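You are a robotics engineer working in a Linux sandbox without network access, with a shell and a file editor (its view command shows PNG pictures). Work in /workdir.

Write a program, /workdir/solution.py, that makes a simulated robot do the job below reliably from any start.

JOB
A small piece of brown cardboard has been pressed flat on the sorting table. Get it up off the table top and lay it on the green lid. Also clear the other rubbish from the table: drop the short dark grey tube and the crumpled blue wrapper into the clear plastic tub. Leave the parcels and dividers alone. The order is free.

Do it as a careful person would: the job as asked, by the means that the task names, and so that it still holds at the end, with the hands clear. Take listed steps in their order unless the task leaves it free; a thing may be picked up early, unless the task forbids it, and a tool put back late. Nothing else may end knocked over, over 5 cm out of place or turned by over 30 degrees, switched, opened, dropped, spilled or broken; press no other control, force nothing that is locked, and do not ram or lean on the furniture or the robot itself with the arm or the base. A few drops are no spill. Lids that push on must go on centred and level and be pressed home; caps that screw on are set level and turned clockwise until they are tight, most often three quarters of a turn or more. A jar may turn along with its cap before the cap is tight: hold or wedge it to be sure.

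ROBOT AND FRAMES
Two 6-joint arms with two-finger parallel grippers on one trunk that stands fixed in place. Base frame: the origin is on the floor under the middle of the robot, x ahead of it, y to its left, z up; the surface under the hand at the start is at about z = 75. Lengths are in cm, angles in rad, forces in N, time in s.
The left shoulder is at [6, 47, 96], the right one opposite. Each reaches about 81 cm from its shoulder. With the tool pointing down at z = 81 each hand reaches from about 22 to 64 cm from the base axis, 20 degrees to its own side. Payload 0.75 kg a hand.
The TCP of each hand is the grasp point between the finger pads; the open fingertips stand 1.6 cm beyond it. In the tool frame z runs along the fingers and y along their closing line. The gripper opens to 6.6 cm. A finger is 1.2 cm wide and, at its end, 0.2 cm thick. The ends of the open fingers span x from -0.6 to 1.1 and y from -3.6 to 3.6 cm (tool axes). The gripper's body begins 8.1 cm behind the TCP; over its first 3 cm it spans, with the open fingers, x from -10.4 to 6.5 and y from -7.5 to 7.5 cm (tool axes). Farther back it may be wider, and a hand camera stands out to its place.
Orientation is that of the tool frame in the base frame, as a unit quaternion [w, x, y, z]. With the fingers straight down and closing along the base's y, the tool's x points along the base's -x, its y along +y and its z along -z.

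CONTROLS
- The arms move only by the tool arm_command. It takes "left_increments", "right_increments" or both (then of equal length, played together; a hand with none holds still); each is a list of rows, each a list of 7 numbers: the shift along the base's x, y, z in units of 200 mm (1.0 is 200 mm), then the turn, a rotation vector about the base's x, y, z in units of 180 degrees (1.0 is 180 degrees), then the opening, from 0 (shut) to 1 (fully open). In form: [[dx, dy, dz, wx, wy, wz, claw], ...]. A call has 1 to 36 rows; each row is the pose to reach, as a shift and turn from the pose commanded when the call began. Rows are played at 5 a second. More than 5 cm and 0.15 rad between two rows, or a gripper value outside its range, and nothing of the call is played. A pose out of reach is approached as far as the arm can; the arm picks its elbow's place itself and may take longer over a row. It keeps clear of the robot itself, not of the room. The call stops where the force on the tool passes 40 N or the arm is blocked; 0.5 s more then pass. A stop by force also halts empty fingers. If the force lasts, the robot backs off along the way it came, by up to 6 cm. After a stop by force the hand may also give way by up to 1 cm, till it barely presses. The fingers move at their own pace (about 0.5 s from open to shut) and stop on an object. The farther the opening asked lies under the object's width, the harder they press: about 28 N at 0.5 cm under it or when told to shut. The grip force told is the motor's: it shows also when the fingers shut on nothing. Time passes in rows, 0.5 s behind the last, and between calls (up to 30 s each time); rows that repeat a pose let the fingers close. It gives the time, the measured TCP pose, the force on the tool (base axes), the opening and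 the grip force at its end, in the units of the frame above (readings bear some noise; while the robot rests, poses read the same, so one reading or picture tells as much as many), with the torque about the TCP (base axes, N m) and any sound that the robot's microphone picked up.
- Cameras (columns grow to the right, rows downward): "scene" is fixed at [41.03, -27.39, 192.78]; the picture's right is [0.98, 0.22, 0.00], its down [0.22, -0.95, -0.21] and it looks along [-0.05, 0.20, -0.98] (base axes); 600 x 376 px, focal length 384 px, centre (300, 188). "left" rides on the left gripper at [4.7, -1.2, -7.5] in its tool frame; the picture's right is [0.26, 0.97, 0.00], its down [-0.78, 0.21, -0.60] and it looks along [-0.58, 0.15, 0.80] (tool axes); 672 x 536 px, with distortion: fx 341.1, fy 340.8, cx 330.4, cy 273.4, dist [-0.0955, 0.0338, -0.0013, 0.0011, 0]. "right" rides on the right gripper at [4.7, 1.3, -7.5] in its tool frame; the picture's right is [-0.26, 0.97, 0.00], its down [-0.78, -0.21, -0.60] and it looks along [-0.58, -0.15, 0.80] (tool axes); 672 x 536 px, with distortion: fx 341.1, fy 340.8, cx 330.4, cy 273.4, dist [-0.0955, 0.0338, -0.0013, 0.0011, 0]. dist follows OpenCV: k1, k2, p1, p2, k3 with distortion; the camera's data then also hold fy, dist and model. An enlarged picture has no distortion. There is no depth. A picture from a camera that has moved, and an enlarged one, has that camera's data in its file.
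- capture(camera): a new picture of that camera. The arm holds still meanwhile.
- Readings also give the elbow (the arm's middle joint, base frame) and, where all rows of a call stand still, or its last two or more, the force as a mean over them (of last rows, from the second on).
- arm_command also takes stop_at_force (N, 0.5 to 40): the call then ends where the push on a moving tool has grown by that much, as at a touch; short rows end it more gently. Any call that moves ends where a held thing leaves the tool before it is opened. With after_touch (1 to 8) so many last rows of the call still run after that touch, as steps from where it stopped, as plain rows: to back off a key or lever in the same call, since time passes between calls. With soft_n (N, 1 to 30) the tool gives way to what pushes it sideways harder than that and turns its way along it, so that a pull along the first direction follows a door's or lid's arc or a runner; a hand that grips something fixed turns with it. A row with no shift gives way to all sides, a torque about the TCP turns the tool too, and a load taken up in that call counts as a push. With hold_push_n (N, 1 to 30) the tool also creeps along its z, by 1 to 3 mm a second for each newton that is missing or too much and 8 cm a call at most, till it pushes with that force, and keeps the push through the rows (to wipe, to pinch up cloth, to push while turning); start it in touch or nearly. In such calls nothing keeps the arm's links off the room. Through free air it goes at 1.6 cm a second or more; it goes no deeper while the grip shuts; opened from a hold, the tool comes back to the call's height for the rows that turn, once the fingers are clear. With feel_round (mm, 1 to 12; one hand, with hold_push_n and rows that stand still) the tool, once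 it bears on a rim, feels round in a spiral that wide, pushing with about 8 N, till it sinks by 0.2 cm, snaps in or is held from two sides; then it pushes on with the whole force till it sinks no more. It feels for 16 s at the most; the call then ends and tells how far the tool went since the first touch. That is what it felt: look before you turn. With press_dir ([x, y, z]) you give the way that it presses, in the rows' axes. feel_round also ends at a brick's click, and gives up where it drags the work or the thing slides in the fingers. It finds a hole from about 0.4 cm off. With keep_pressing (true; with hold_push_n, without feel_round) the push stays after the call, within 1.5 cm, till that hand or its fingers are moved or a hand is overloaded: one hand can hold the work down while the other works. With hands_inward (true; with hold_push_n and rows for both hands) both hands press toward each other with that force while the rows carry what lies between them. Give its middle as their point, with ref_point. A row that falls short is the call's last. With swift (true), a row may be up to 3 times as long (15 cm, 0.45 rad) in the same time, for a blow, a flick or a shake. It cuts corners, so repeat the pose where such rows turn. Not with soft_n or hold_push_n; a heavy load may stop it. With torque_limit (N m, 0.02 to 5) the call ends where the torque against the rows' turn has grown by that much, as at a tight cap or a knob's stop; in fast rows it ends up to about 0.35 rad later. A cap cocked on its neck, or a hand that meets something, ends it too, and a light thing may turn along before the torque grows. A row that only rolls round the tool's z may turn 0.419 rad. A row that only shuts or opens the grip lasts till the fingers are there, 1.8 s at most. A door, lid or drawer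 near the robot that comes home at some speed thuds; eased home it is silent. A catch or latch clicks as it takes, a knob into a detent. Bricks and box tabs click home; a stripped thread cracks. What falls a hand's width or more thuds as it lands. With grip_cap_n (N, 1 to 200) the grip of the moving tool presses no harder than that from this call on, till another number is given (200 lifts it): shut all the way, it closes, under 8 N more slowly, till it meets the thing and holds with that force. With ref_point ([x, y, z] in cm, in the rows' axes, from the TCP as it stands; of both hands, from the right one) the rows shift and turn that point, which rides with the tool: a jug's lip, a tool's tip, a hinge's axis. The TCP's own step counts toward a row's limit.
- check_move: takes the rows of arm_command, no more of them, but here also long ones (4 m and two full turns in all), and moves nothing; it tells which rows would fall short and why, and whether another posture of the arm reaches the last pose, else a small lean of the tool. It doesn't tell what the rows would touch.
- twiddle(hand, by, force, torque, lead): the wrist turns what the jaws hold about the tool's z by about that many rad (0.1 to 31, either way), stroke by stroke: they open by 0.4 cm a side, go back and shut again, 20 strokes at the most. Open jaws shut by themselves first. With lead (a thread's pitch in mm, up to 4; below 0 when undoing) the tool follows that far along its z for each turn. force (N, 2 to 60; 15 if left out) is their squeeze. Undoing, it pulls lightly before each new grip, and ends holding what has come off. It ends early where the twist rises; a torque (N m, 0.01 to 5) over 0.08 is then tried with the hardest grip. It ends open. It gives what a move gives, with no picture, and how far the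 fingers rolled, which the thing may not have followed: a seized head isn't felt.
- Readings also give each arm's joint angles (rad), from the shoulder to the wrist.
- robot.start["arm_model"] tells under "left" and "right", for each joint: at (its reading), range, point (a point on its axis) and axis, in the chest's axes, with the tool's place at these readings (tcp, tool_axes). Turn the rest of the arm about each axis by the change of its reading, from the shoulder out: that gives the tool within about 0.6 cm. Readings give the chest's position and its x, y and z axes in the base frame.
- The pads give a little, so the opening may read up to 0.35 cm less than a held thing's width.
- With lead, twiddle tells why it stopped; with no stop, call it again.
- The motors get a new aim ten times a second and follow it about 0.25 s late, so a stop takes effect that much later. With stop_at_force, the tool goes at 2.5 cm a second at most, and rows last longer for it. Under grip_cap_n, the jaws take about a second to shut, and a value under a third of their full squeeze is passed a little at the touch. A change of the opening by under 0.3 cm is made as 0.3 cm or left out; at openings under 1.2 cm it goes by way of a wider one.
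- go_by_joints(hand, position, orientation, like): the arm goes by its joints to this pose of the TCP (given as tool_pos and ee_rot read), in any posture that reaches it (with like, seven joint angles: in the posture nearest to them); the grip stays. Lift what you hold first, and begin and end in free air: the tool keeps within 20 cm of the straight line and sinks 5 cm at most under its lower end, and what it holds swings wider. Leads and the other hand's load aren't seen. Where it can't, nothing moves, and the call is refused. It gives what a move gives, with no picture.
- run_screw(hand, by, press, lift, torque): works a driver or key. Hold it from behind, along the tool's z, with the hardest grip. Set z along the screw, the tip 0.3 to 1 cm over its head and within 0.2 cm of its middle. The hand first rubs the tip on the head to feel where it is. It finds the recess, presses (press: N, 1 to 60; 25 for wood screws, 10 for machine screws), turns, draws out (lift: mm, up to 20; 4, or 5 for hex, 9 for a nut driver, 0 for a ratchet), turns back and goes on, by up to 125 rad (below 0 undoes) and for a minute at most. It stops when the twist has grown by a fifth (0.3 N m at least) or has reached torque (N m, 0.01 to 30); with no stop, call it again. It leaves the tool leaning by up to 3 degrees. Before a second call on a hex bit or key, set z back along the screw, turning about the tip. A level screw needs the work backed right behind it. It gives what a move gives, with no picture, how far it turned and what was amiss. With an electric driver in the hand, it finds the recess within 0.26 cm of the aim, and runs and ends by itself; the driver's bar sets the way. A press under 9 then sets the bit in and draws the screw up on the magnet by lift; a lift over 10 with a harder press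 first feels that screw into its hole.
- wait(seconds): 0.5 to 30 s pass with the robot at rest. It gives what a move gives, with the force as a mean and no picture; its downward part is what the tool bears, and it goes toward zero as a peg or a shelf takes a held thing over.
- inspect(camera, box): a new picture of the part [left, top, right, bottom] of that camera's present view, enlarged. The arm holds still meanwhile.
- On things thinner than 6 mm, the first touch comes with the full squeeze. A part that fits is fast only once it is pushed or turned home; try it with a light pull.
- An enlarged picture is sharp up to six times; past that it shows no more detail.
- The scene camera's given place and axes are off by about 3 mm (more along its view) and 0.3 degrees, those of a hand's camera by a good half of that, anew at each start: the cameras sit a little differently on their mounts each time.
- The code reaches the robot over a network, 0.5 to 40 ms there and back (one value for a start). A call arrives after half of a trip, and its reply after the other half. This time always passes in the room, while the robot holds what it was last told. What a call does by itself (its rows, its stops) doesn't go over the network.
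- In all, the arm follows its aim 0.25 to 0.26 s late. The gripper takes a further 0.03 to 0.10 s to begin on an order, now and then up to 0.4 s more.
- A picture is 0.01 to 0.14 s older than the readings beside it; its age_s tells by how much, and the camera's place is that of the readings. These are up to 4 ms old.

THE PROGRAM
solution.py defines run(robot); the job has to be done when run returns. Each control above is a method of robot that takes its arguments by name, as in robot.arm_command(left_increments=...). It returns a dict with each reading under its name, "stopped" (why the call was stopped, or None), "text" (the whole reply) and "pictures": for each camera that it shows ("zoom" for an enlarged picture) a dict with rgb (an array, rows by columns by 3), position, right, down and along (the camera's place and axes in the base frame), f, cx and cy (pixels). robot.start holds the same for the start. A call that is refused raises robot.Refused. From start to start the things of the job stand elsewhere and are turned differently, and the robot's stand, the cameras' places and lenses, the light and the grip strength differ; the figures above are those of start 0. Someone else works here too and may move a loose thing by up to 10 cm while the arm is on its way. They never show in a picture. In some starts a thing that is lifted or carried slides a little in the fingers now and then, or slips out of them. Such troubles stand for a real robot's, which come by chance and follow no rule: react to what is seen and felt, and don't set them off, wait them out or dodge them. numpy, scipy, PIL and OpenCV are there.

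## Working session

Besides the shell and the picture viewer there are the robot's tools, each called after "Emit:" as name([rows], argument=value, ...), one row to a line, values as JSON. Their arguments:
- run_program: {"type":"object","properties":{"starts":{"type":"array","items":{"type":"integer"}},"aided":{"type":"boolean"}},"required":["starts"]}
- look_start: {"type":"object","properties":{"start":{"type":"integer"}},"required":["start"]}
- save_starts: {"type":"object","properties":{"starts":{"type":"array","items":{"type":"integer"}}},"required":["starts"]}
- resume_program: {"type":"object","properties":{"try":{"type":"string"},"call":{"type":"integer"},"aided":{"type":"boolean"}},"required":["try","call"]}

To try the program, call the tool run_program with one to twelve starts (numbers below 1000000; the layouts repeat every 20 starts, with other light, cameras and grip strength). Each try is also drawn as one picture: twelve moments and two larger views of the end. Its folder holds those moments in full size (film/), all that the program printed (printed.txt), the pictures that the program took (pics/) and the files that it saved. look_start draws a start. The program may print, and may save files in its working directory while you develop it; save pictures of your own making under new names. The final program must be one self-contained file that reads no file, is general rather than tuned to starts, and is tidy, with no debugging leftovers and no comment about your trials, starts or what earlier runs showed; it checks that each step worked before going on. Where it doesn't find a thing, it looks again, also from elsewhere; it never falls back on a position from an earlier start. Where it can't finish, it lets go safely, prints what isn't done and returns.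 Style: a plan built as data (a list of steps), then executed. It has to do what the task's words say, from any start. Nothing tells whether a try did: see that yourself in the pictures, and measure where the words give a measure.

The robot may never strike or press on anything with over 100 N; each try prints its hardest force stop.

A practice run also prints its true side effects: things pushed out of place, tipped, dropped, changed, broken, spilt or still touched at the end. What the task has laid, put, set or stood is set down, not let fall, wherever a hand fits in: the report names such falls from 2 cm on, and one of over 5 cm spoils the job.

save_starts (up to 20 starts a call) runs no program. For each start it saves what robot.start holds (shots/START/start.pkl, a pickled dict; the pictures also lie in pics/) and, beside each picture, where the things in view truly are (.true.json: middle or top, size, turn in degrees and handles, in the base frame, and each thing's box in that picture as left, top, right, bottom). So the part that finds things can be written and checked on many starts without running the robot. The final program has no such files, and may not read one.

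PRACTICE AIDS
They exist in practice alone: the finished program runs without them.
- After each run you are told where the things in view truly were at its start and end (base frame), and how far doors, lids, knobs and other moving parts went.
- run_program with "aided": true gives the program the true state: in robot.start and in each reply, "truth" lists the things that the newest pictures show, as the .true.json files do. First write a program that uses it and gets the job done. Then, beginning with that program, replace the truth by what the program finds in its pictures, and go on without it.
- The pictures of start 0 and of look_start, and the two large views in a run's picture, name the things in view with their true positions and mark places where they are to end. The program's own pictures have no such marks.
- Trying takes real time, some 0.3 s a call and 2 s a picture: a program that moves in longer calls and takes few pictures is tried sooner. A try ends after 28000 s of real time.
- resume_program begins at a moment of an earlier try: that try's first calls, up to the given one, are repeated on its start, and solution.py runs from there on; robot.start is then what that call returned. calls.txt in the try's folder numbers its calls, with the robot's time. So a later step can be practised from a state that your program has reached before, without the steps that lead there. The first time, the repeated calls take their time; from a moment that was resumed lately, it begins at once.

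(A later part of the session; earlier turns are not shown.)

```bash
cd /workdir && ls && wc -l src/*.py && cat src/a_head.py src/b_vision.py
```

```text
col.py
col2.py
dev.py
exp_head.py
mk.sh
pics
reg.py
runs
shots
shp.py
solution.py
src
start0
t_plan.py
t_tilt.py
t_vis.py
v
vis.py
  141 src/a_head.py
  236 src/b_vision.py
  162 src/c_arm.py
  135 src/d_plan.py
  331 src/e_job.py
   40 src/z_debug.py
 1045 total
"""Drop the tube and the wrapper into the tub, and lay the cardboard on the green lid.

The scene camera finds the things, the hand's camera centres and levels the fingers, and
the table's height is felt. Lengths are in cm, angles in rad and forces in N, in the base frame.
"""
from collections import namedtuple
from itertools import product

import cv2
import numpy as np
from scipy.optimize import minimize
from scipy.spatial import ConvexHull
from scipy.spatial.transform import Rotation

DEG = np.pi / 180
UP = np.array([0.0, 0.0, 1.0])
TABLE = 75.0
WORK_MIDDLE, WORK_REACH = np.array([45.0, -6.0, TABLE]), 52.0

# Length, width and height of each thing, and the radius of its corners seen from above.
SIZE = {
    "cardboard": (7.0, 4.9, 0.4),
    "tube": (5.7, 1.7, 1.7),
    "wrapper": (8.4, 5.8, 4.5),
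    "lid": (35.2, 27.2, 1.7),
    "tub": (17.5, 12.0, 12.5),
    "stand": (121.0, 34.4, 8.0),
}
CORNER = {"tub": 2.2, "wrapper": 2.0}
TUB_FLOOR = (14.7, 9.2)
TUB_RIM = TABLE + SIZE["tub"][2]
LID_TOP = TABLE + SIZE["lid"][2]

# The cardboard is held just hard enough to bear its weight, so that it stays flat.
GRIP_FORCE = {"cardboard": 3.0, "tube": 8.0, "wrapper": 10.0}
FULL_OPENING = 6.6
TOOL_DOWN = np.diag([-1.0, 1.0, -1.0])
FINGERTIPS = np.array([0.4, 0.0, 1.6])
ATTEMPTS = 7


class Setback(Exception):
    """A step did not have the effect that it should have."""


# ---------------------------------------------------------------- geometry

def turn(vector):
    return Rotation.from_rotvec(vector).as_matrix()


def turn_between(start, end):
    return Rotation.from_matrix(end @ start.T).as_rotvec()


def heading(angle):
    return np.array([np.cos(angle), np.sin(angle), 0.0])


def bearing(vector):
    return float(np.arctan2(vector[1], vector[0]))


def wrap(angle, period=2 * np.pi):
    return (angle + period / 2) % period - period / 2


def ramp(value, zero, one):
    return np.clip((value - zero) / (one - zero), 0, 1)


def at_height(point, z):
    return np.array([point[0], point[1], z], float)


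def apart(a, b):
    return float(np.hypot(a[0] - b[0], a[1] - b[1]))


class Pose(namedtuple("Pose", "place axes")):
    """The TCP's place and, as columns, the tool's axes."""

    def shifted(self, shift):
        return Pose(self.place + shift, self.axes)

    def to_base(self, points):
        return self.place + points @ self.axes.T

    def to_tool(self, points):
        return (points - self.place) @ self.axes


class Thing(namedtuple("Thing", "name middle yaw floor", defaults=[TABLE])):
    """A thing's middle, the heading of its long side and the level that it rests on."""

    def points(self, along, across, z):
        along, across = (v[..., None] for v in np.broadcast_arrays(along, across))
        return (at_height(self.middle, z) + along * heading(self.yaw)
                + across * heading(self.yaw + np.pi / 2))

    def outline(self, z, size=None):
        angles = (np.arange(24) + 0.5) * np.pi / 12
        corner = CORNER.get(self.name, 0.0)
        waves = zip((np.cos(angles), np.sin(angles)), size or SIZE[self.name])
        return self.points(*(np.sign(w) * (span / 2 - corner) + corner * w for w, span in waves), z)

    def outside(self, points):
        """How far points lie outside the outline seen from above; below 0 inside."""
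        corner = CORNER.get(self.name, 0.0)
        sides = np.column_stack([heading(self.yaw), heading(self.yaw + np.pi / 2)])
        over = np.abs((points - self.middle) @ sides) - np.array(SIZE[self.name][:2]) / 2 + corner
        return np.linalg.norm(np.maximum(over, 0), axis=-1) + np.minimum(over.max(-1), 0) - corner

    def clearance(self, points):
        """The least distance of the points from the thing, taken as solid."""
        aside = self.outside(points)
        above = points[:, 2] - self.floor - SIZE[self.name][2]
        diagonal = (aside > 0) & (above > 0)
        return np.where(diagonal, np.hypot(aside, above), np.maximum(aside, above)).min()


ROBOT_STAND = Thing("stand", np.zeros(3), np.pi / 2)


def finger_points(opening, side):
    """Points on one finger, in the tool frame."""
    sections = ((1.6, -0.2, 1.0, 0.25), (0.0, -0.9, 1.4, 0.9), (-1.5, -1.5, 1.8, 1.6),
                (-3.5, -2.4, 2.4, 2.5), (-5.3, -3.1, 3.0, 2.8), (-6.8, -2.6, 2.6, 2.8))
    return np.array([(x, side * (opening / 2 + y), z) for z, low, high, thick in sections
                     for x in (low, (low + high) / 2, high) for y in (0, thick)])


def gripper_points(opening):
    """Points on the fingers, the rail, the cameras and the wrist, in the tool frame."""
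    rail = product((-3, 0, 3), np.linspace(-7.5, 7.5, 7), (-8.1, -10.8))
    camera = product((4.7, 6.5), (-2.5, 0, 2.5), (-7.5, -10))
    housing = [(x, y, z) for x, z in ((-5, -10), (-8, -8.8), (-10.4, -10), (-12.5, -12), (-10, -15))
               for y in (-2.6, 0, 2.6)]
    wrist = product((-3.5, 3.5), (-3.5, 3.5), (-14, -18, -22))
    return np.vstack([finger_points(opening, 1), finger_points(opening, -1),
                      [*rail, *camera, *housing, *wrist]])


# ------------------------------------------------------------------ seeing

def shades_of(picture):
    """How blue, how green and how light each pixel is, on logarithmic scales."""
    smooth = cv2.GaussianBlur(np.asarray(picture["rgb"], np.float32), (0, 0), 0.8)
    red, green, blue = cv2.split(np.log(smooth + 2))
    light = (red + green) / 2
    return np.dstack([blue - light, green - red, light])


def wood_shades(picture):
    """The shades of the table top, the yellowest of the large bright surfaces."""
    flat = shades_of(picture).reshape(-1, 3)
    bright = flat[(flat[:, 2] >= np.percentile(flat[:, 2], 55)) & (flat[:, 1] > -0.8)]
    return np.median(bright[bright[:, 0] < np.percentile(bright[:, 0], 8) + 0.25], axis=0)


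class View:
    """A picture whose shades are reckoned from the wood's, which takes out the camera's cast."""

    def __init__(self, picture, wood, blinds=()):
        self.picture = picture
        self.eye = np.asarray(picture["position"], float)
        self.shades = np.float32(shades_of(picture) - wood)
        self.size = np.array(self.shades.shape[1::-1])
        for blind in blinds:
            cv2.fillConvexPoly(self.shades, cv2.convexHull(np.int32(self.project(blind))), (0, 0, 0))

    def project(self, points):
        pic, rays = self.picture, points - self.eye
        depth = np.maximum(rays @ pic["along"], 1e-3)
        x, y = (np.clip(rays @ pic[axis] / depth, -3, 3) for axis in ("right", "down"))
        if pic.get("dist") is not None:
            k1, k2, p1, p2, k3 = pic["dist"]
            r2 = np.minimum(x * x + y * y, 2.5)
            radial = 1 + r2 * (k1 + r2 * (k2 + r2 * k3))
            x, y = (x * radial + 2 * p1 * x * y + p2 * (r2 + 2 * x * x),
                    y * radial + 2 * p2 * x * y + p1 * (r2 + 2 * y * y))
        return np.stack([pic["f"] * x + pic["cx"], pic.get("fy", pic["f"]) * y + pic["cy"]], -1)

    def sample(self, points):
        """The three shades at a grid of points; what is out of view counts as bare wood."""
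        pixels = np.float32(self.project(points) - 0.5)
        return cv2.split(cv2.remap(self.shades, pixels, None, cv2.INTER_LINEAR))

    def shows(self, points):
        pixels = self.project(points)
        return ((pixels > 1) & (pixels < self.size - 1)).all(-1)


class Area(namedtuple("Area", "middle reach edges floor")):
    """Where to search: a disc at some level, cut off by the table's edges."""

    def holds(self, points):
        near = np.linalg.norm((points - self.middle)[..., :2], axis=-1) < self.reach
        return near & (inside_edges(self.edges, points) > -1)


def inside_edges(edges, points):
    return -(points[..., :2] @ edges[:, :2].T + edges[:, 2]).max(-1, initial=-np.inf)


class Patch:
    """An area of a view redrawn from above, at a height over its floor."""

    def __init__(self, view, area, border, height, step):
        ticks = np.arange(-area.reach - border, area.reach + border, step)
        self.area, self.step = area, step
        self.points = (at_height(area.middle, area.floor + height)
                       + np.dstack(np.meshgrid(ticks, ticks, 0.0)))
        self.blue, self.green, self.light = view.sample(self.points)

    def disc(self, width):
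        cells = int(width / self.step) | 1
        return cv2.getStructuringElement(cv2.MORPH_ELLIPSE, (cells, cells))

    def blobs(self, mask, gap, neck):
        """The points of each blob, largest first, with gaps filled and thin necks cut."""
        mask = cv2.morphologyEx(np.uint8(mask), cv2.MORPH_CLOSE, self.disc(gap))
        mask = cv2.morphologyEx(mask, cv2.MORPH_OPEN, self.disc(neck))
        _, labels, stats, _ = cv2.connectedComponentsWithStats(mask)
        order = 1 + np.argsort(-stats[1:, cv2.CC_STAT_AREA])
        blobs = (self.points[labels == label] for label in order[:30])
        return [blob for blob in blobs if self.area.holds(blob.mean(0))]

    def best_box(self, name, inside, around, border):
        """Where a box of the thing's size holds most of `inside`, with least of `around` about it."""
        cells = int((np.hypot(*SIZE[name][:2]) / 2 + border) / self.step) + 1
        ticks = np.arange(-cells, cells + 1) * self.step
        grid = np.dstack(np.meshgrid(ticks, ticks, 0.0))
        allowed = self.area.holds(self.points)
        best, found = -np.inf, None
        for yaw in np.arange(0, 180, 10) * DEG:
            out = Thing(name, np.zeros(3), yaw).outside(grid)
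            core, ring = out < -0.15, (out > 0.4 * border) & (out < border)
            score = allowed * (cv2.filter2D(np.float32(inside), -1, core / core.sum())
                               - cv2.filter2D(np.float32(around), -1, ring / ring.sum()))
            cell = np.unravel_index(score.argmax(), score.shape)
            if score[cell] > best:
                best, found = score[cell], Thing(name, self.points[cell], yaw, self.area.floor)
        return best, found


def long_axis(points):
    return bearing(np.linalg.eigh(np.cov(points[:, :2].T))[1][:, 1])


def find_table_edges(view):
    """The table's edges as rows (a, b, c), with a x + b y + c below 0 on the table."""
    everywhere = Area(WORK_MIDDLE, WORK_REACH, np.zeros((0, 3)), TABLE)
    patch = Patch(view, everywhere, 20, 0, 0.4)
    for blob in patch.blobs((patch.blue < 0.17) & (abs(patch.green) < 0.2)
                            & view.shows(patch.points), 0.4, 6):
        corners = cv2.boxPoints(cv2.minAreaRect(np.float32(blob[:, :2])))
        return ConvexHull(corners).equations
    return everywhere.edges


def find_lid(view, area):
    length, width, height = SIZE["lid"]
    patch = Patch(view, area, 0.7 * length, height, 0.3)
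    green = (patch.green > 0.3) & (patch.green > 0.5 * patch.blue + 0.04)
    for blob in patch.blobs(green, 0.9, 2.4):
        middle, (a, b), angle = cv2.minAreaRect(np.float32(blob[:, :2]))
        filled = len(blob) * patch.step ** 2 / (length * width)
        if filled > 0.45 and abs(max(a, b) - length) < 5 and abs(min(a, b) - width) < 5:
            return Thing("lid", at_height(middle, LID_TOP), (angle + 90 * (a < b)) * DEG)
    return None


def tub_contrast(view, tub, depth):
    """How much paler than the wood the view is just inside the silhouette that this tub would have."""
    rings = np.vstack([tub.outline(TUB_RIM), tub.outline(TABLE, TUB_FLOOR)])
    rings = view.eye + (rings - view.eye) * (view.eye[2] - TUB_RIM) / (view.eye[2] - rings[:, 2:])
    order = cv2.convexHull(np.float32(rings[:, :2]), returnPoints=False).ravel()
    hull = rings[np.append(order, order[0])]
    run_length = np.append(0, np.cumsum(np.linalg.norm(np.diff(hull, axis=0), axis=1)))
    marks = np.linspace(0, run_length[-1], 120, endpoint=False)
    points = np.column_stack([np.interp(marks, run_length, column) for column in hull.T])
    normals = np.cross(np.roll(points, -1, 0) - np.roll(points, 1, 0), UP)
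    normals /= np.linalg.norm(normals, axis=1, keepdims=True)
    probes = points + np.array([-1, -0.6, -0.3, 0.3, 0.6, 1])[:, None, None] * depth * normals
    blue, _, light = view.sample(probes)
    in_sight = (view.shows(probes) & (light > -0.8)).all(0)
    return (in_sight * np.clip(blue[:3].mean(0) - blue[3:].mean(0), 0, 0.25)).mean()


def find_tub(view, area):
    patch = Patch(view, area, 14, SIZE["tub"][2], 0.4)
    pale = ramp(patch.blue, 0.1, 0.3)
    milky = pale * ramp(patch.green, 0.3, 0.22) * ramp(patch.light, -0.8, -0.55)
    score, rough = patch.best_box("tub", milky, (milky + pale) / 2, 4.0)
    if score < 0.2:
        return None

    def tub_at(guess):
        return Thing("tub", at_height(guess, TUB_RIM), guess[2] / 8)

    def improve(guess, depth):
        simplex = guess + depth * np.vstack([np.zeros(3), np.eye(3)])
        return minimize(lambda g: -tub_contrast(view, tub_at(g), depth), guess, method="Nelder-Mead",
                        options={"initial_simplex": simplex, "xatol": 0.05, "fatol": 0.002})

    guesses = [np.append(rough.middle[:2], 8 * (rough.yaw + a * DEG)) for a in (0, -30, 30, 90)]
    fit = min((improve(improve(guess, 1.8).x, 0.5) for guess in guesses), key=lambda f: f.fun)
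    return tub_at(fit.x) if fit.fun < -0.1 else None


def find_wrapper(view, area):
    length, width, height = SIZE["wrapper"]
    patch = Patch(view, area, length, height / 2, 0.08 if area.reach < 15 else 0.2)
    blue = (patch.blue > 0.7) & (patch.blue - patch.green > 0.53) & (patch.light > -2.0)
    for blob in patch.blobs(blue, 1.2, 2.6):
        if 0.4 < len(blob) * patch.step ** 2 / (length * width) < 1.4:
            middle, yaw = blob.mean(0), long_axis(blob)
            across = heading(yaw + np.pi / 2)
            sides = np.percentile((blob - middle) @ across, [0.5, 99.5])
            return Thing("wrapper", middle + across * sides.mean(), yaw, area.floor)
    return None


def find_tube(view, area):
    length, _, height = SIZE["tube"]
    patch = Patch(view, area, length, height / 2, 0.1 if area.reach < 15 else 0.2)
    dull = ramp(patch.blue - 0.4 * patch.light, 0.35, 0.6) * ramp(patch.light, -0.25, -0.55)
    grey = dull * ramp(patch.green, 0.38, 0.28) * ramp(patch.blue, 0.95, 0.8)
    score, rough = patch.best_box("tube", grey, 1.5 * dull, 1.4)
    if score < 0.4:
        return None
    blobs = patch.blobs((grey > 0.5) & (rough.outside(patch.points) < 0.5), 0.9, 0.5)
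    return rough._replace(middle=blobs[0].mean(0), yaw=long_axis(blobs[0])) if blobs else None


def brownness(blue, green, light):
    """Cardboard is darker and greyer than the wood, whereas shadow is darker and yellower."""
    return (ramp(blue - 0.25 * light, 0.08, 0.2) * ramp(light, -0.2, -0.4)
            * ramp(blue, 0.45, 0.32) * ramp(green, 0.22, 0.12))


def find_cardboard(view, area):
    length, width, height = SIZE["cardboard"]
    top = area.floor + height
    patch = Patch(view, area, length, height, 0.15 if area.reach < 15 else 0.25)
    brown = brownness(patch.blue, patch.green, patch.light)
    score, rough = patch.best_box("cardboard", brown, brown, 1.6)
    if score < 0.35:
        return None

    # The two straight sides give the heading and the middle line.
    step = 0.04
    across, along = np.arange(-4.2, 4.2, step), np.linspace(-2.6, 2.6, 40)[:, None]
    fitting = np.abs(across - across[:, None] - width) < 0.45
    best, card = -np.inf, rough
    for yaw in rough.yaw + np.arange(-90, 90, 1.5) * DEG:
        guess = rough._replace(yaw=yaw)
        blue, green, light = view.sample(guess.points(along, across, top))
        tone = (blue - 0.5 * light) * ramp(blue, 0.5, 0.35) * ramp(green, 0.25, 0.15)
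        edge = np.tanh(np.gradient(cv2.GaussianBlur(tone, (0, 0), 2), step, axis=1)).mean(0)
        pairs = np.where(fitting, np.maximum(edge[:, None], 0) * np.maximum(-edge, 0), -1)
        if pairs.max() > best:
            sides = across[list(np.unravel_index(pairs.argmax(), pairs.shape))]
            best, card = pairs.max(), guess._replace(middle=guess.points(0.0, sides.mean(), top))
    if best < 0.03:
        return None

    # The torn ends give the point of balance along that line.
    along = np.arange(-5, 5.01, 0.1)
    face = brownness(*view.sample(card.points(along, np.linspace(-2.2, 2.2, 30)[:, None], top)))
    shift = np.average(along, weights=(face > 0.5).sum(0) + 1e-6)
    return card._replace(middle=card.points(np.clip(shift, -0.6, 0.6), 0.0, top))


FINDERS = {"cardboard": find_cardboard, "tube": find_tube, "wrapper": find_wrapper,
           "lid": find_lid, "tub": find_tub}
```

```bash
cd /workdir && cat src/c_arm.py src/d_plan.py
```

```text
# ------------------------------------------------------------------ moving

class Arm:
    """One arm. `aim` is its commanded pose, and `skew` how the hand truly leans from its readings."""

    def __init__(self, robot, side):
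        self.robot, self.side = robot, side
        self.sign = 1 if side == "left" else -1
        model = robot.start["arm_model"][side]
        chain = np.array([*np.array(model["point"])[[1, 3, 5]], model["tcp"]])
        self.shoulder = chain[0] + robot.start["chest position"]
        self.links = np.linalg.norm(np.diff(chain, axis=0), axis=1)
        self.wood = wood_shades(robot.start["pictures"][side])
        self.reply = robot.start
        self.skew = np.eye(3)
        self.aim = self.pose
        self.opening = FULL_OPENING

    @property
    def pose(self):
        w, x, y, z = self.reply[self.side + "_ee_rot"]
        return Pose(np.array(self.reply[self.side + "_tool_pos"], float),
                    self.skew @ Rotation.from_quat([x, y, z, w]).as_matrix())

    @property
    def width(self):
        return self.reply[self.side + "_grip_width"]

    @property
    def upthrust(self):
        return self.reply[self.side + "_contact_force"][2]

    def set_skew(self, skew):
        self.aim = Pose(self.aim.place, skew @ self.skew.T @ self.aim.axes)
        self.skew = skew

    def view(self):
        picture = dict(self.robot.capture(camera=self.side)["pictures"][self.side])
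        pose = self.pose
        picture["position"] = pose.place + self.skew @ (picture["position"] - pose.place)
        for axis in ("right", "down", "along"):
            picture[axis] = self.skew @ picture[axis]
        fingers = (finger_points(self.width, side) for side in (1, -1))
        return View(picture, self.wood, [pose.to_base(f[f[:, 2] > -4]) for f in fingers])

    def polar(self, pose):
        """A pose as bearing, distance and height from the shoulder, yaw from that bearing, and lean."""
        swing = bearing(pose.place - self.shoulder)
        lean = np.cross(-UP, pose.axes[:, 2])
        lean /= np.sinc(np.arccos(np.clip(-pose.axes[2, 2], -1, 1)) / np.pi)
        yaw = wrap(bearing(-turn(-lean) @ pose.axes[:, 0]) - swing)
        return np.array([swing, apart(pose.place, self.shoulder), pose.place[2], yaw, *lean])

    def path(self, start, end, shares):
        """Poses on an arc about the shoulder, so that no joint has to pass its stop."""
        first, last = self.polar(start), self.polar(end)
        return [Pose(at_height(self.shoulder + distance * heading(swing), z),
                     turn(lean) @ turn(UP * (swing + yaw)) @ TOOL_DOWN)
                for swing, distance, z, yaw, *lean in first + np.outer(shares, last - first)]

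    def strain(self, pose):
        """How awkward a pose is for the joints; infinite where it is out of easy reach."""
        upper, fore, hand = self.links
        wrist = pose.place - hand * pose.axes[:, 2] - self.shoulder
        span = np.linalg.norm(wrist)
        if np.hypot(*wrist[:2]) < 16 or span > 0.95 * (upper + fore):
            return np.inf
        slope = (np.arcsin(wrist[2] / span)
                 - np.arccos((span ** 2 + fore ** 2 - upper ** 2) / (2 * span * fore)))
        forearm = np.cos(slope) * heading(bearing(wrist)) + np.sin(slope) * UP
        bend = np.arccos(np.clip(forearm @ pose.axes[:, 2], -1, 1))
        if not 0.2 < bend < 2.05:
            return np.inf
        hinge = np.cross(forearm, pose.axes[:, 2]) / np.sin(bend)
        twist, roll = np.arccos(np.clip(
            [hinge @ heading(bearing(wrist) + np.pi / 2), hinge @ pose.axes[:, 1]], -1, 1))
        if twist > 1.2 or max(roll, abs(self.polar(pose)[3])) > 2.75:
            return np.inf
        return 0.1 * roll + 0.2 * twist + 0.1 * max(0, span - 0.9 * (upper + fore))

    def play(self, poses, **options):
        claw = min(1.0, self.opening / FULL_OPENING)
        for first in range(0, len(poses), 36):
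            part = poses[first:first + 36]
            rows = [np.r_[(pose.place - self.aim.place) / 20,
                          turn_between(self.aim.axes, pose.axes) / np.pi, claw].tolist()
                    for pose in part]
            self.reply = self.robot.arm_command(**{self.side + "_increments": rows}, **options)
            self.aim = part[-1]
            if self.reply["stopped"]:
                self.aim = self.pose
                raise Setback(self.reply["stopped"])

    def move(self, pose, pace=3.0, **options):
        """Go to a pose at `pace` cm a row on average, starting and ending gently."""
        samples = self.path(self.aim, pose, np.linspace(0, 1, 11))
        rows = max(max(np.linalg.norm(b.place - a.place) / pace,
                       np.linalg.norm(turn_between(a.axes, b.axes)) / 0.09)
                   for a, b in zip(samples, samples[1:]))
        time = np.linspace(0, 1, int(10 * rows) + 2)[1:]
        self.play(self.path(self.aim, pose, time * time * (3 - 2 * time)), **options)

    def nudge(self, goal, sink=None):
        """Take up part of the way by which the soft joints trail `goal`; or sink by a set step."""
        pose = self.pose
        shift = 0.6 * np.clip(goal.place - pose.place, -2, 2)
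        if sink is not None:
            shift[2] = -sink
        twist = turn(0.5 * turn_between(pose.axes, goal.axes))
        self.move(Pose(self.aim.place + shift, twist @ self.aim.axes))

    def settle(self, goal, within, pace=3.0):
        self.move(goal, pace)
        for _ in range(6):
            if np.linalg.norm(goal.place - self.pose.place) < within:
                return
            self.nudge(goal)
        if np.linalg.norm(goal.place - self.pose.place) > within + 1:
            raise Setback("the hand does not get to its place")

    def feel_down(self, goal, beyond, step=0.25):
        """Sink over `goal` till the hand bears lightly on something, or is `beyond` below it."""
        friction = max(self.upthrust, 5.0)
        for _ in range(int((self.pose.place[2] - goal.place[2] + beyond + 2.5) / step)):
            before = self.pose.place[2]
            if before < goal.place[2] - beyond:
                return False
            self.nudge(goal, sink=step)
            sunk = before - self.pose.place[2]
            if self.upthrust > friction + (4 if sunk < 0.4 * step else 9):
                self.move(self.aim.shifted(UP * min(0.3, (self.upthrust - friction) / 40)))
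                return True
            if sunk > 0.8 * step:
                friction = max(friction, min(self.upthrust, friction + 1.5))
        return True

    def open(self, opening):
        self.opening = opening
        self.play([self.aim] * 3)

    def shut(self, force):
        self.opening = 0.0
        self.play([self.aim] * 6, grip_cap_n=force)
        for _ in range(4):
            before = self.width
            self.play([self.aim] * 2)
            if before - self.width < 0.05:
                return

    def rise(self, z):
        if self.aim.place[2] < z:
            self.move(Pose(at_height(self.aim.place, z), self.aim.axes), 2.0)

    def park(self):
        """Go up and out to the side, clear of the table and of the scene camera's view."""
        self.set_skew(np.eye(3))
        rest = Pose(np.array([24.0, 62.0 * self.sign, 106.0]), turn(UP * 0.7 * self.sign) @ TOOL_DOWN)
        if apart(self.aim.place, rest.place) > 2:
            self.rise(TUB_RIM + 10)
            self.move(rest)


# ------------------------------------------------------- choosing the poses

class Grasp(namedtuple("Grasp", "yaw pitch roll shift opening width")):
    """A way to take a thing: the hand's angles and its shift along the thing, relative to it."""

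    def pose(self, thing):
        """The pose with the thing between the fingers and their lowest tip on its floor."""
        axes = (turn(UP * (thing.yaw + self.yaw)) @ turn([self.roll, 0, 0])
                @ turn([0, self.pitch, 0]) @ TOOL_DOWN)
        middle = thing.points(self.shift, 0.0, thing.floor + SIZE[thing.name][2] / 2)
        lift = 0.6 * abs(axes[2, 0]) + (self.opening / 2 + 0.2) * abs(axes[2, 1])
        depth = (thing.floor + lift - middle[2]) / axes[2, 2]
        return Pose(middle + depth * axes[:, 2] - axes @ FINGERTIPS, axes)


def grasp_options(name):
    """The ways to take a thing, each with a cost for how far it departs from the plain one."""
    length, width, _ = SIZE[name]

    def both_ways(*degrees):
        return [0.0] + [sign * angle * DEG for angle in degrees for sign in (1, -1)]

    if name == "cardboard":
        ways = product([0.0], both_ways(10), [0.0], [0.0], [FULL_OPENING], [width])
    elif name == "wrapper":
        ways = product([0.0], both_ways(15, 30, 45), both_ways(10, 20), [0.0], [FULL_OPENING], [width])
    else:
        ways = [*product(both_ways(20), both_ways(15, 30, 45), both_ways(12), (0.0, -1.3, 1.3),
                         [width + 2], [width]),
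                *product([np.pi / 2], both_ways(15, 30, 45), [0.0], [0.0], [FULL_OPENING], [length])]
    return [(Grasp(yaw + flip, pitch, roll, shift, opening, held),
             1.5 * abs(yaw) + abs(pitch) + 2 * abs(roll) + 0.3 * abs(shift))
            for yaw, pitch, roll, shift, opening, held in ways for flip in (0.0, np.pi)]


def room(points, obstacles):
    """The least room between points and obstacles, beyond the berth that each is given."""
    berth = {"tub": 1.0, "stand": 1.2}
    return min(other.clearance(points) - berth.get(other.name, 0.3) for other in obstacles)


def choose_grasp(arm, thing, obstacles):
    """The best grasp for this arm and its cost, which is infinite if the hand has no room."""
    best, least = None, np.inf
    for grasp, cost in sorted(grasp_options(thing.name), key=lambda option: option[1]):
        if cost >= least:
            break
        pose = grasp.pose(thing)
        spare = room(pose.to_base(gripper_points(grasp.opening)), obstacles)
        cost += max(arm.strain(pose), arm.strain(pose.shifted(15 * UP))) + max(0, 1.5 - spare)
        if spare > 0 and cost < least:
            best, least = grasp, cost
    return best, least


def room_in_tub(tub, points):
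    """The least distance of points from the tub's sloping wall and its rim."""
    above = points[:, 2] - TUB_RIM
    out = tub.outside(points)
    aside = np.maximum(np.maximum(out, -out - 0.4 + 0.11 * np.minimum(above, 0)), 0)
    return np.hypot(aside, np.maximum(above, 0)).min()


def choose_drop(arm, tub, load, opening):
    """The lowest easy pose from which the load (points in the tool frame) falls well inside the tub."""
    swing = bearing(tub.middle - arm.shoulder)
    gripper = gripper_points(opening)
    best, least = None, np.inf
    for lean, yaw in product(np.arange(0, 66, 8) * DEG, np.arange(-150, 151, 15) * DEG):
        axes = turn(lean * heading(swing - np.pi / 2)) @ turn(UP * (swing + yaw)) @ TOOL_DOWN
        if abs(axes[2, 1]) > np.sin(22 * DEG):
            continue
        for nearer, height in product((0, 1, 2, 3.5), (-4, -2, 0, 1.5, 3, 5, 7)):
            cost = 0.6 * lean + 0.15 * nearer + 0.08 * height
            if cost >= least:
                continue
            middle = at_height(tub.middle - nearer * heading(swing), TUB_RIM + height)
            pose = Pose(middle - axes @ load.mean(0), axes)
            cost += max(arm.strain(pose), arm.strain(pose.shifted(UP * (7 - height))))
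            if cost >= least:
                continue
            inside = -tub.outside(pose.to_base(load)).max() - 0.4
            spare = room_in_tub(tub, pose.to_base(gripper))
            cost += 0.7 * max(0, 2.6 - inside) + 0.7 * max(0, 2.4 - spare)
            if inside > 0.3 and spare > 1.5 and cost < least:
                best, least = pose, cost
    return best, least


def choose_lay(arm, lid, start, obstacles):
    """A pose well inside the lid, level with `start`, that the hand can get to from there."""
    gripper = gripper_points(FULL_OPENING)
    options = []
    for along, across, yaw in product(range(-10, 11, 2), range(-6, 7, 2), range(-120, 121, 30)):
        pose = Pose(lid.points(along, across, start.place[2]), turn(UP * yaw * DEG) @ start.axes)
        options.append((0.04 * np.hypot(along, across) + 0.3 * abs(yaw) * DEG + arm.strain(pose), pose))
    needed = min(0.5, room(start.to_base(gripper), obstacles) - 0.3)
    for cost, pose in sorted(options, key=lambda option: option[0]):
        way = arm.path(start, pose, np.linspace(0.1, 1, 12)) + [pose.shifted(-2 * UP)]
        if cost < np.inf and all(room(p.to_base(gripper), obstacles) > needed for p in way):
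            return pose
    raise Setback("there is no clear way to the lid")


def choose_clear_spot(arm, thing, obstacles, edges):
    """The nearest place on the table with room all round for the hand."""
    berth = {"stand": 10.5, "tub": 14.0}
    spots = [thing.middle + distance * heading(angle * DEG)
             for distance in range(3, 25) for angle in range(0, 360, 15)]
    for spot in spots:
        if (inside_edges(edges, spot) > 5.5 and 22 < apart(spot, arm.shoulder) < 52
                and all(other.outside(spot) > berth.get(other.name, 6.0) for other in obstacles)):
            return spot
    raise Setback("there is no clear place to slide it to")


def choose_press(arm, spot, goal, obstacles):
    """A pose with the shut fingertips on a spot, from which they can be drawn to `goal`."""
    gripper = gripper_points(0.0)
    best, least = None, np.inf
    for lean, toward, yaw in product((0, 12, 24, 36), range(0, 360, 45), range(0, 360, 30)):
        axes = turn(lean * DEG * heading(toward * DEG)) @ turn(UP * yaw * DEG) @ TOOL_DOWN
        pose = Pose(spot - axes @ FINGERTIPS, axes)
        ends = (pose, pose.shifted(goal - spot))
        cost = lean * DEG + max(arm.strain(end) for end in ends)
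        if cost < least:
            spare = min(room(end.to_base(gripper), obstacles) for end in ends)
            cost += max(0, 1.5 - spare)
            if spare > 0 and cost < least:
                best, least = pose, cost
    if best is None:
        raise Setback("no fingertip can get at it")
    return best
```

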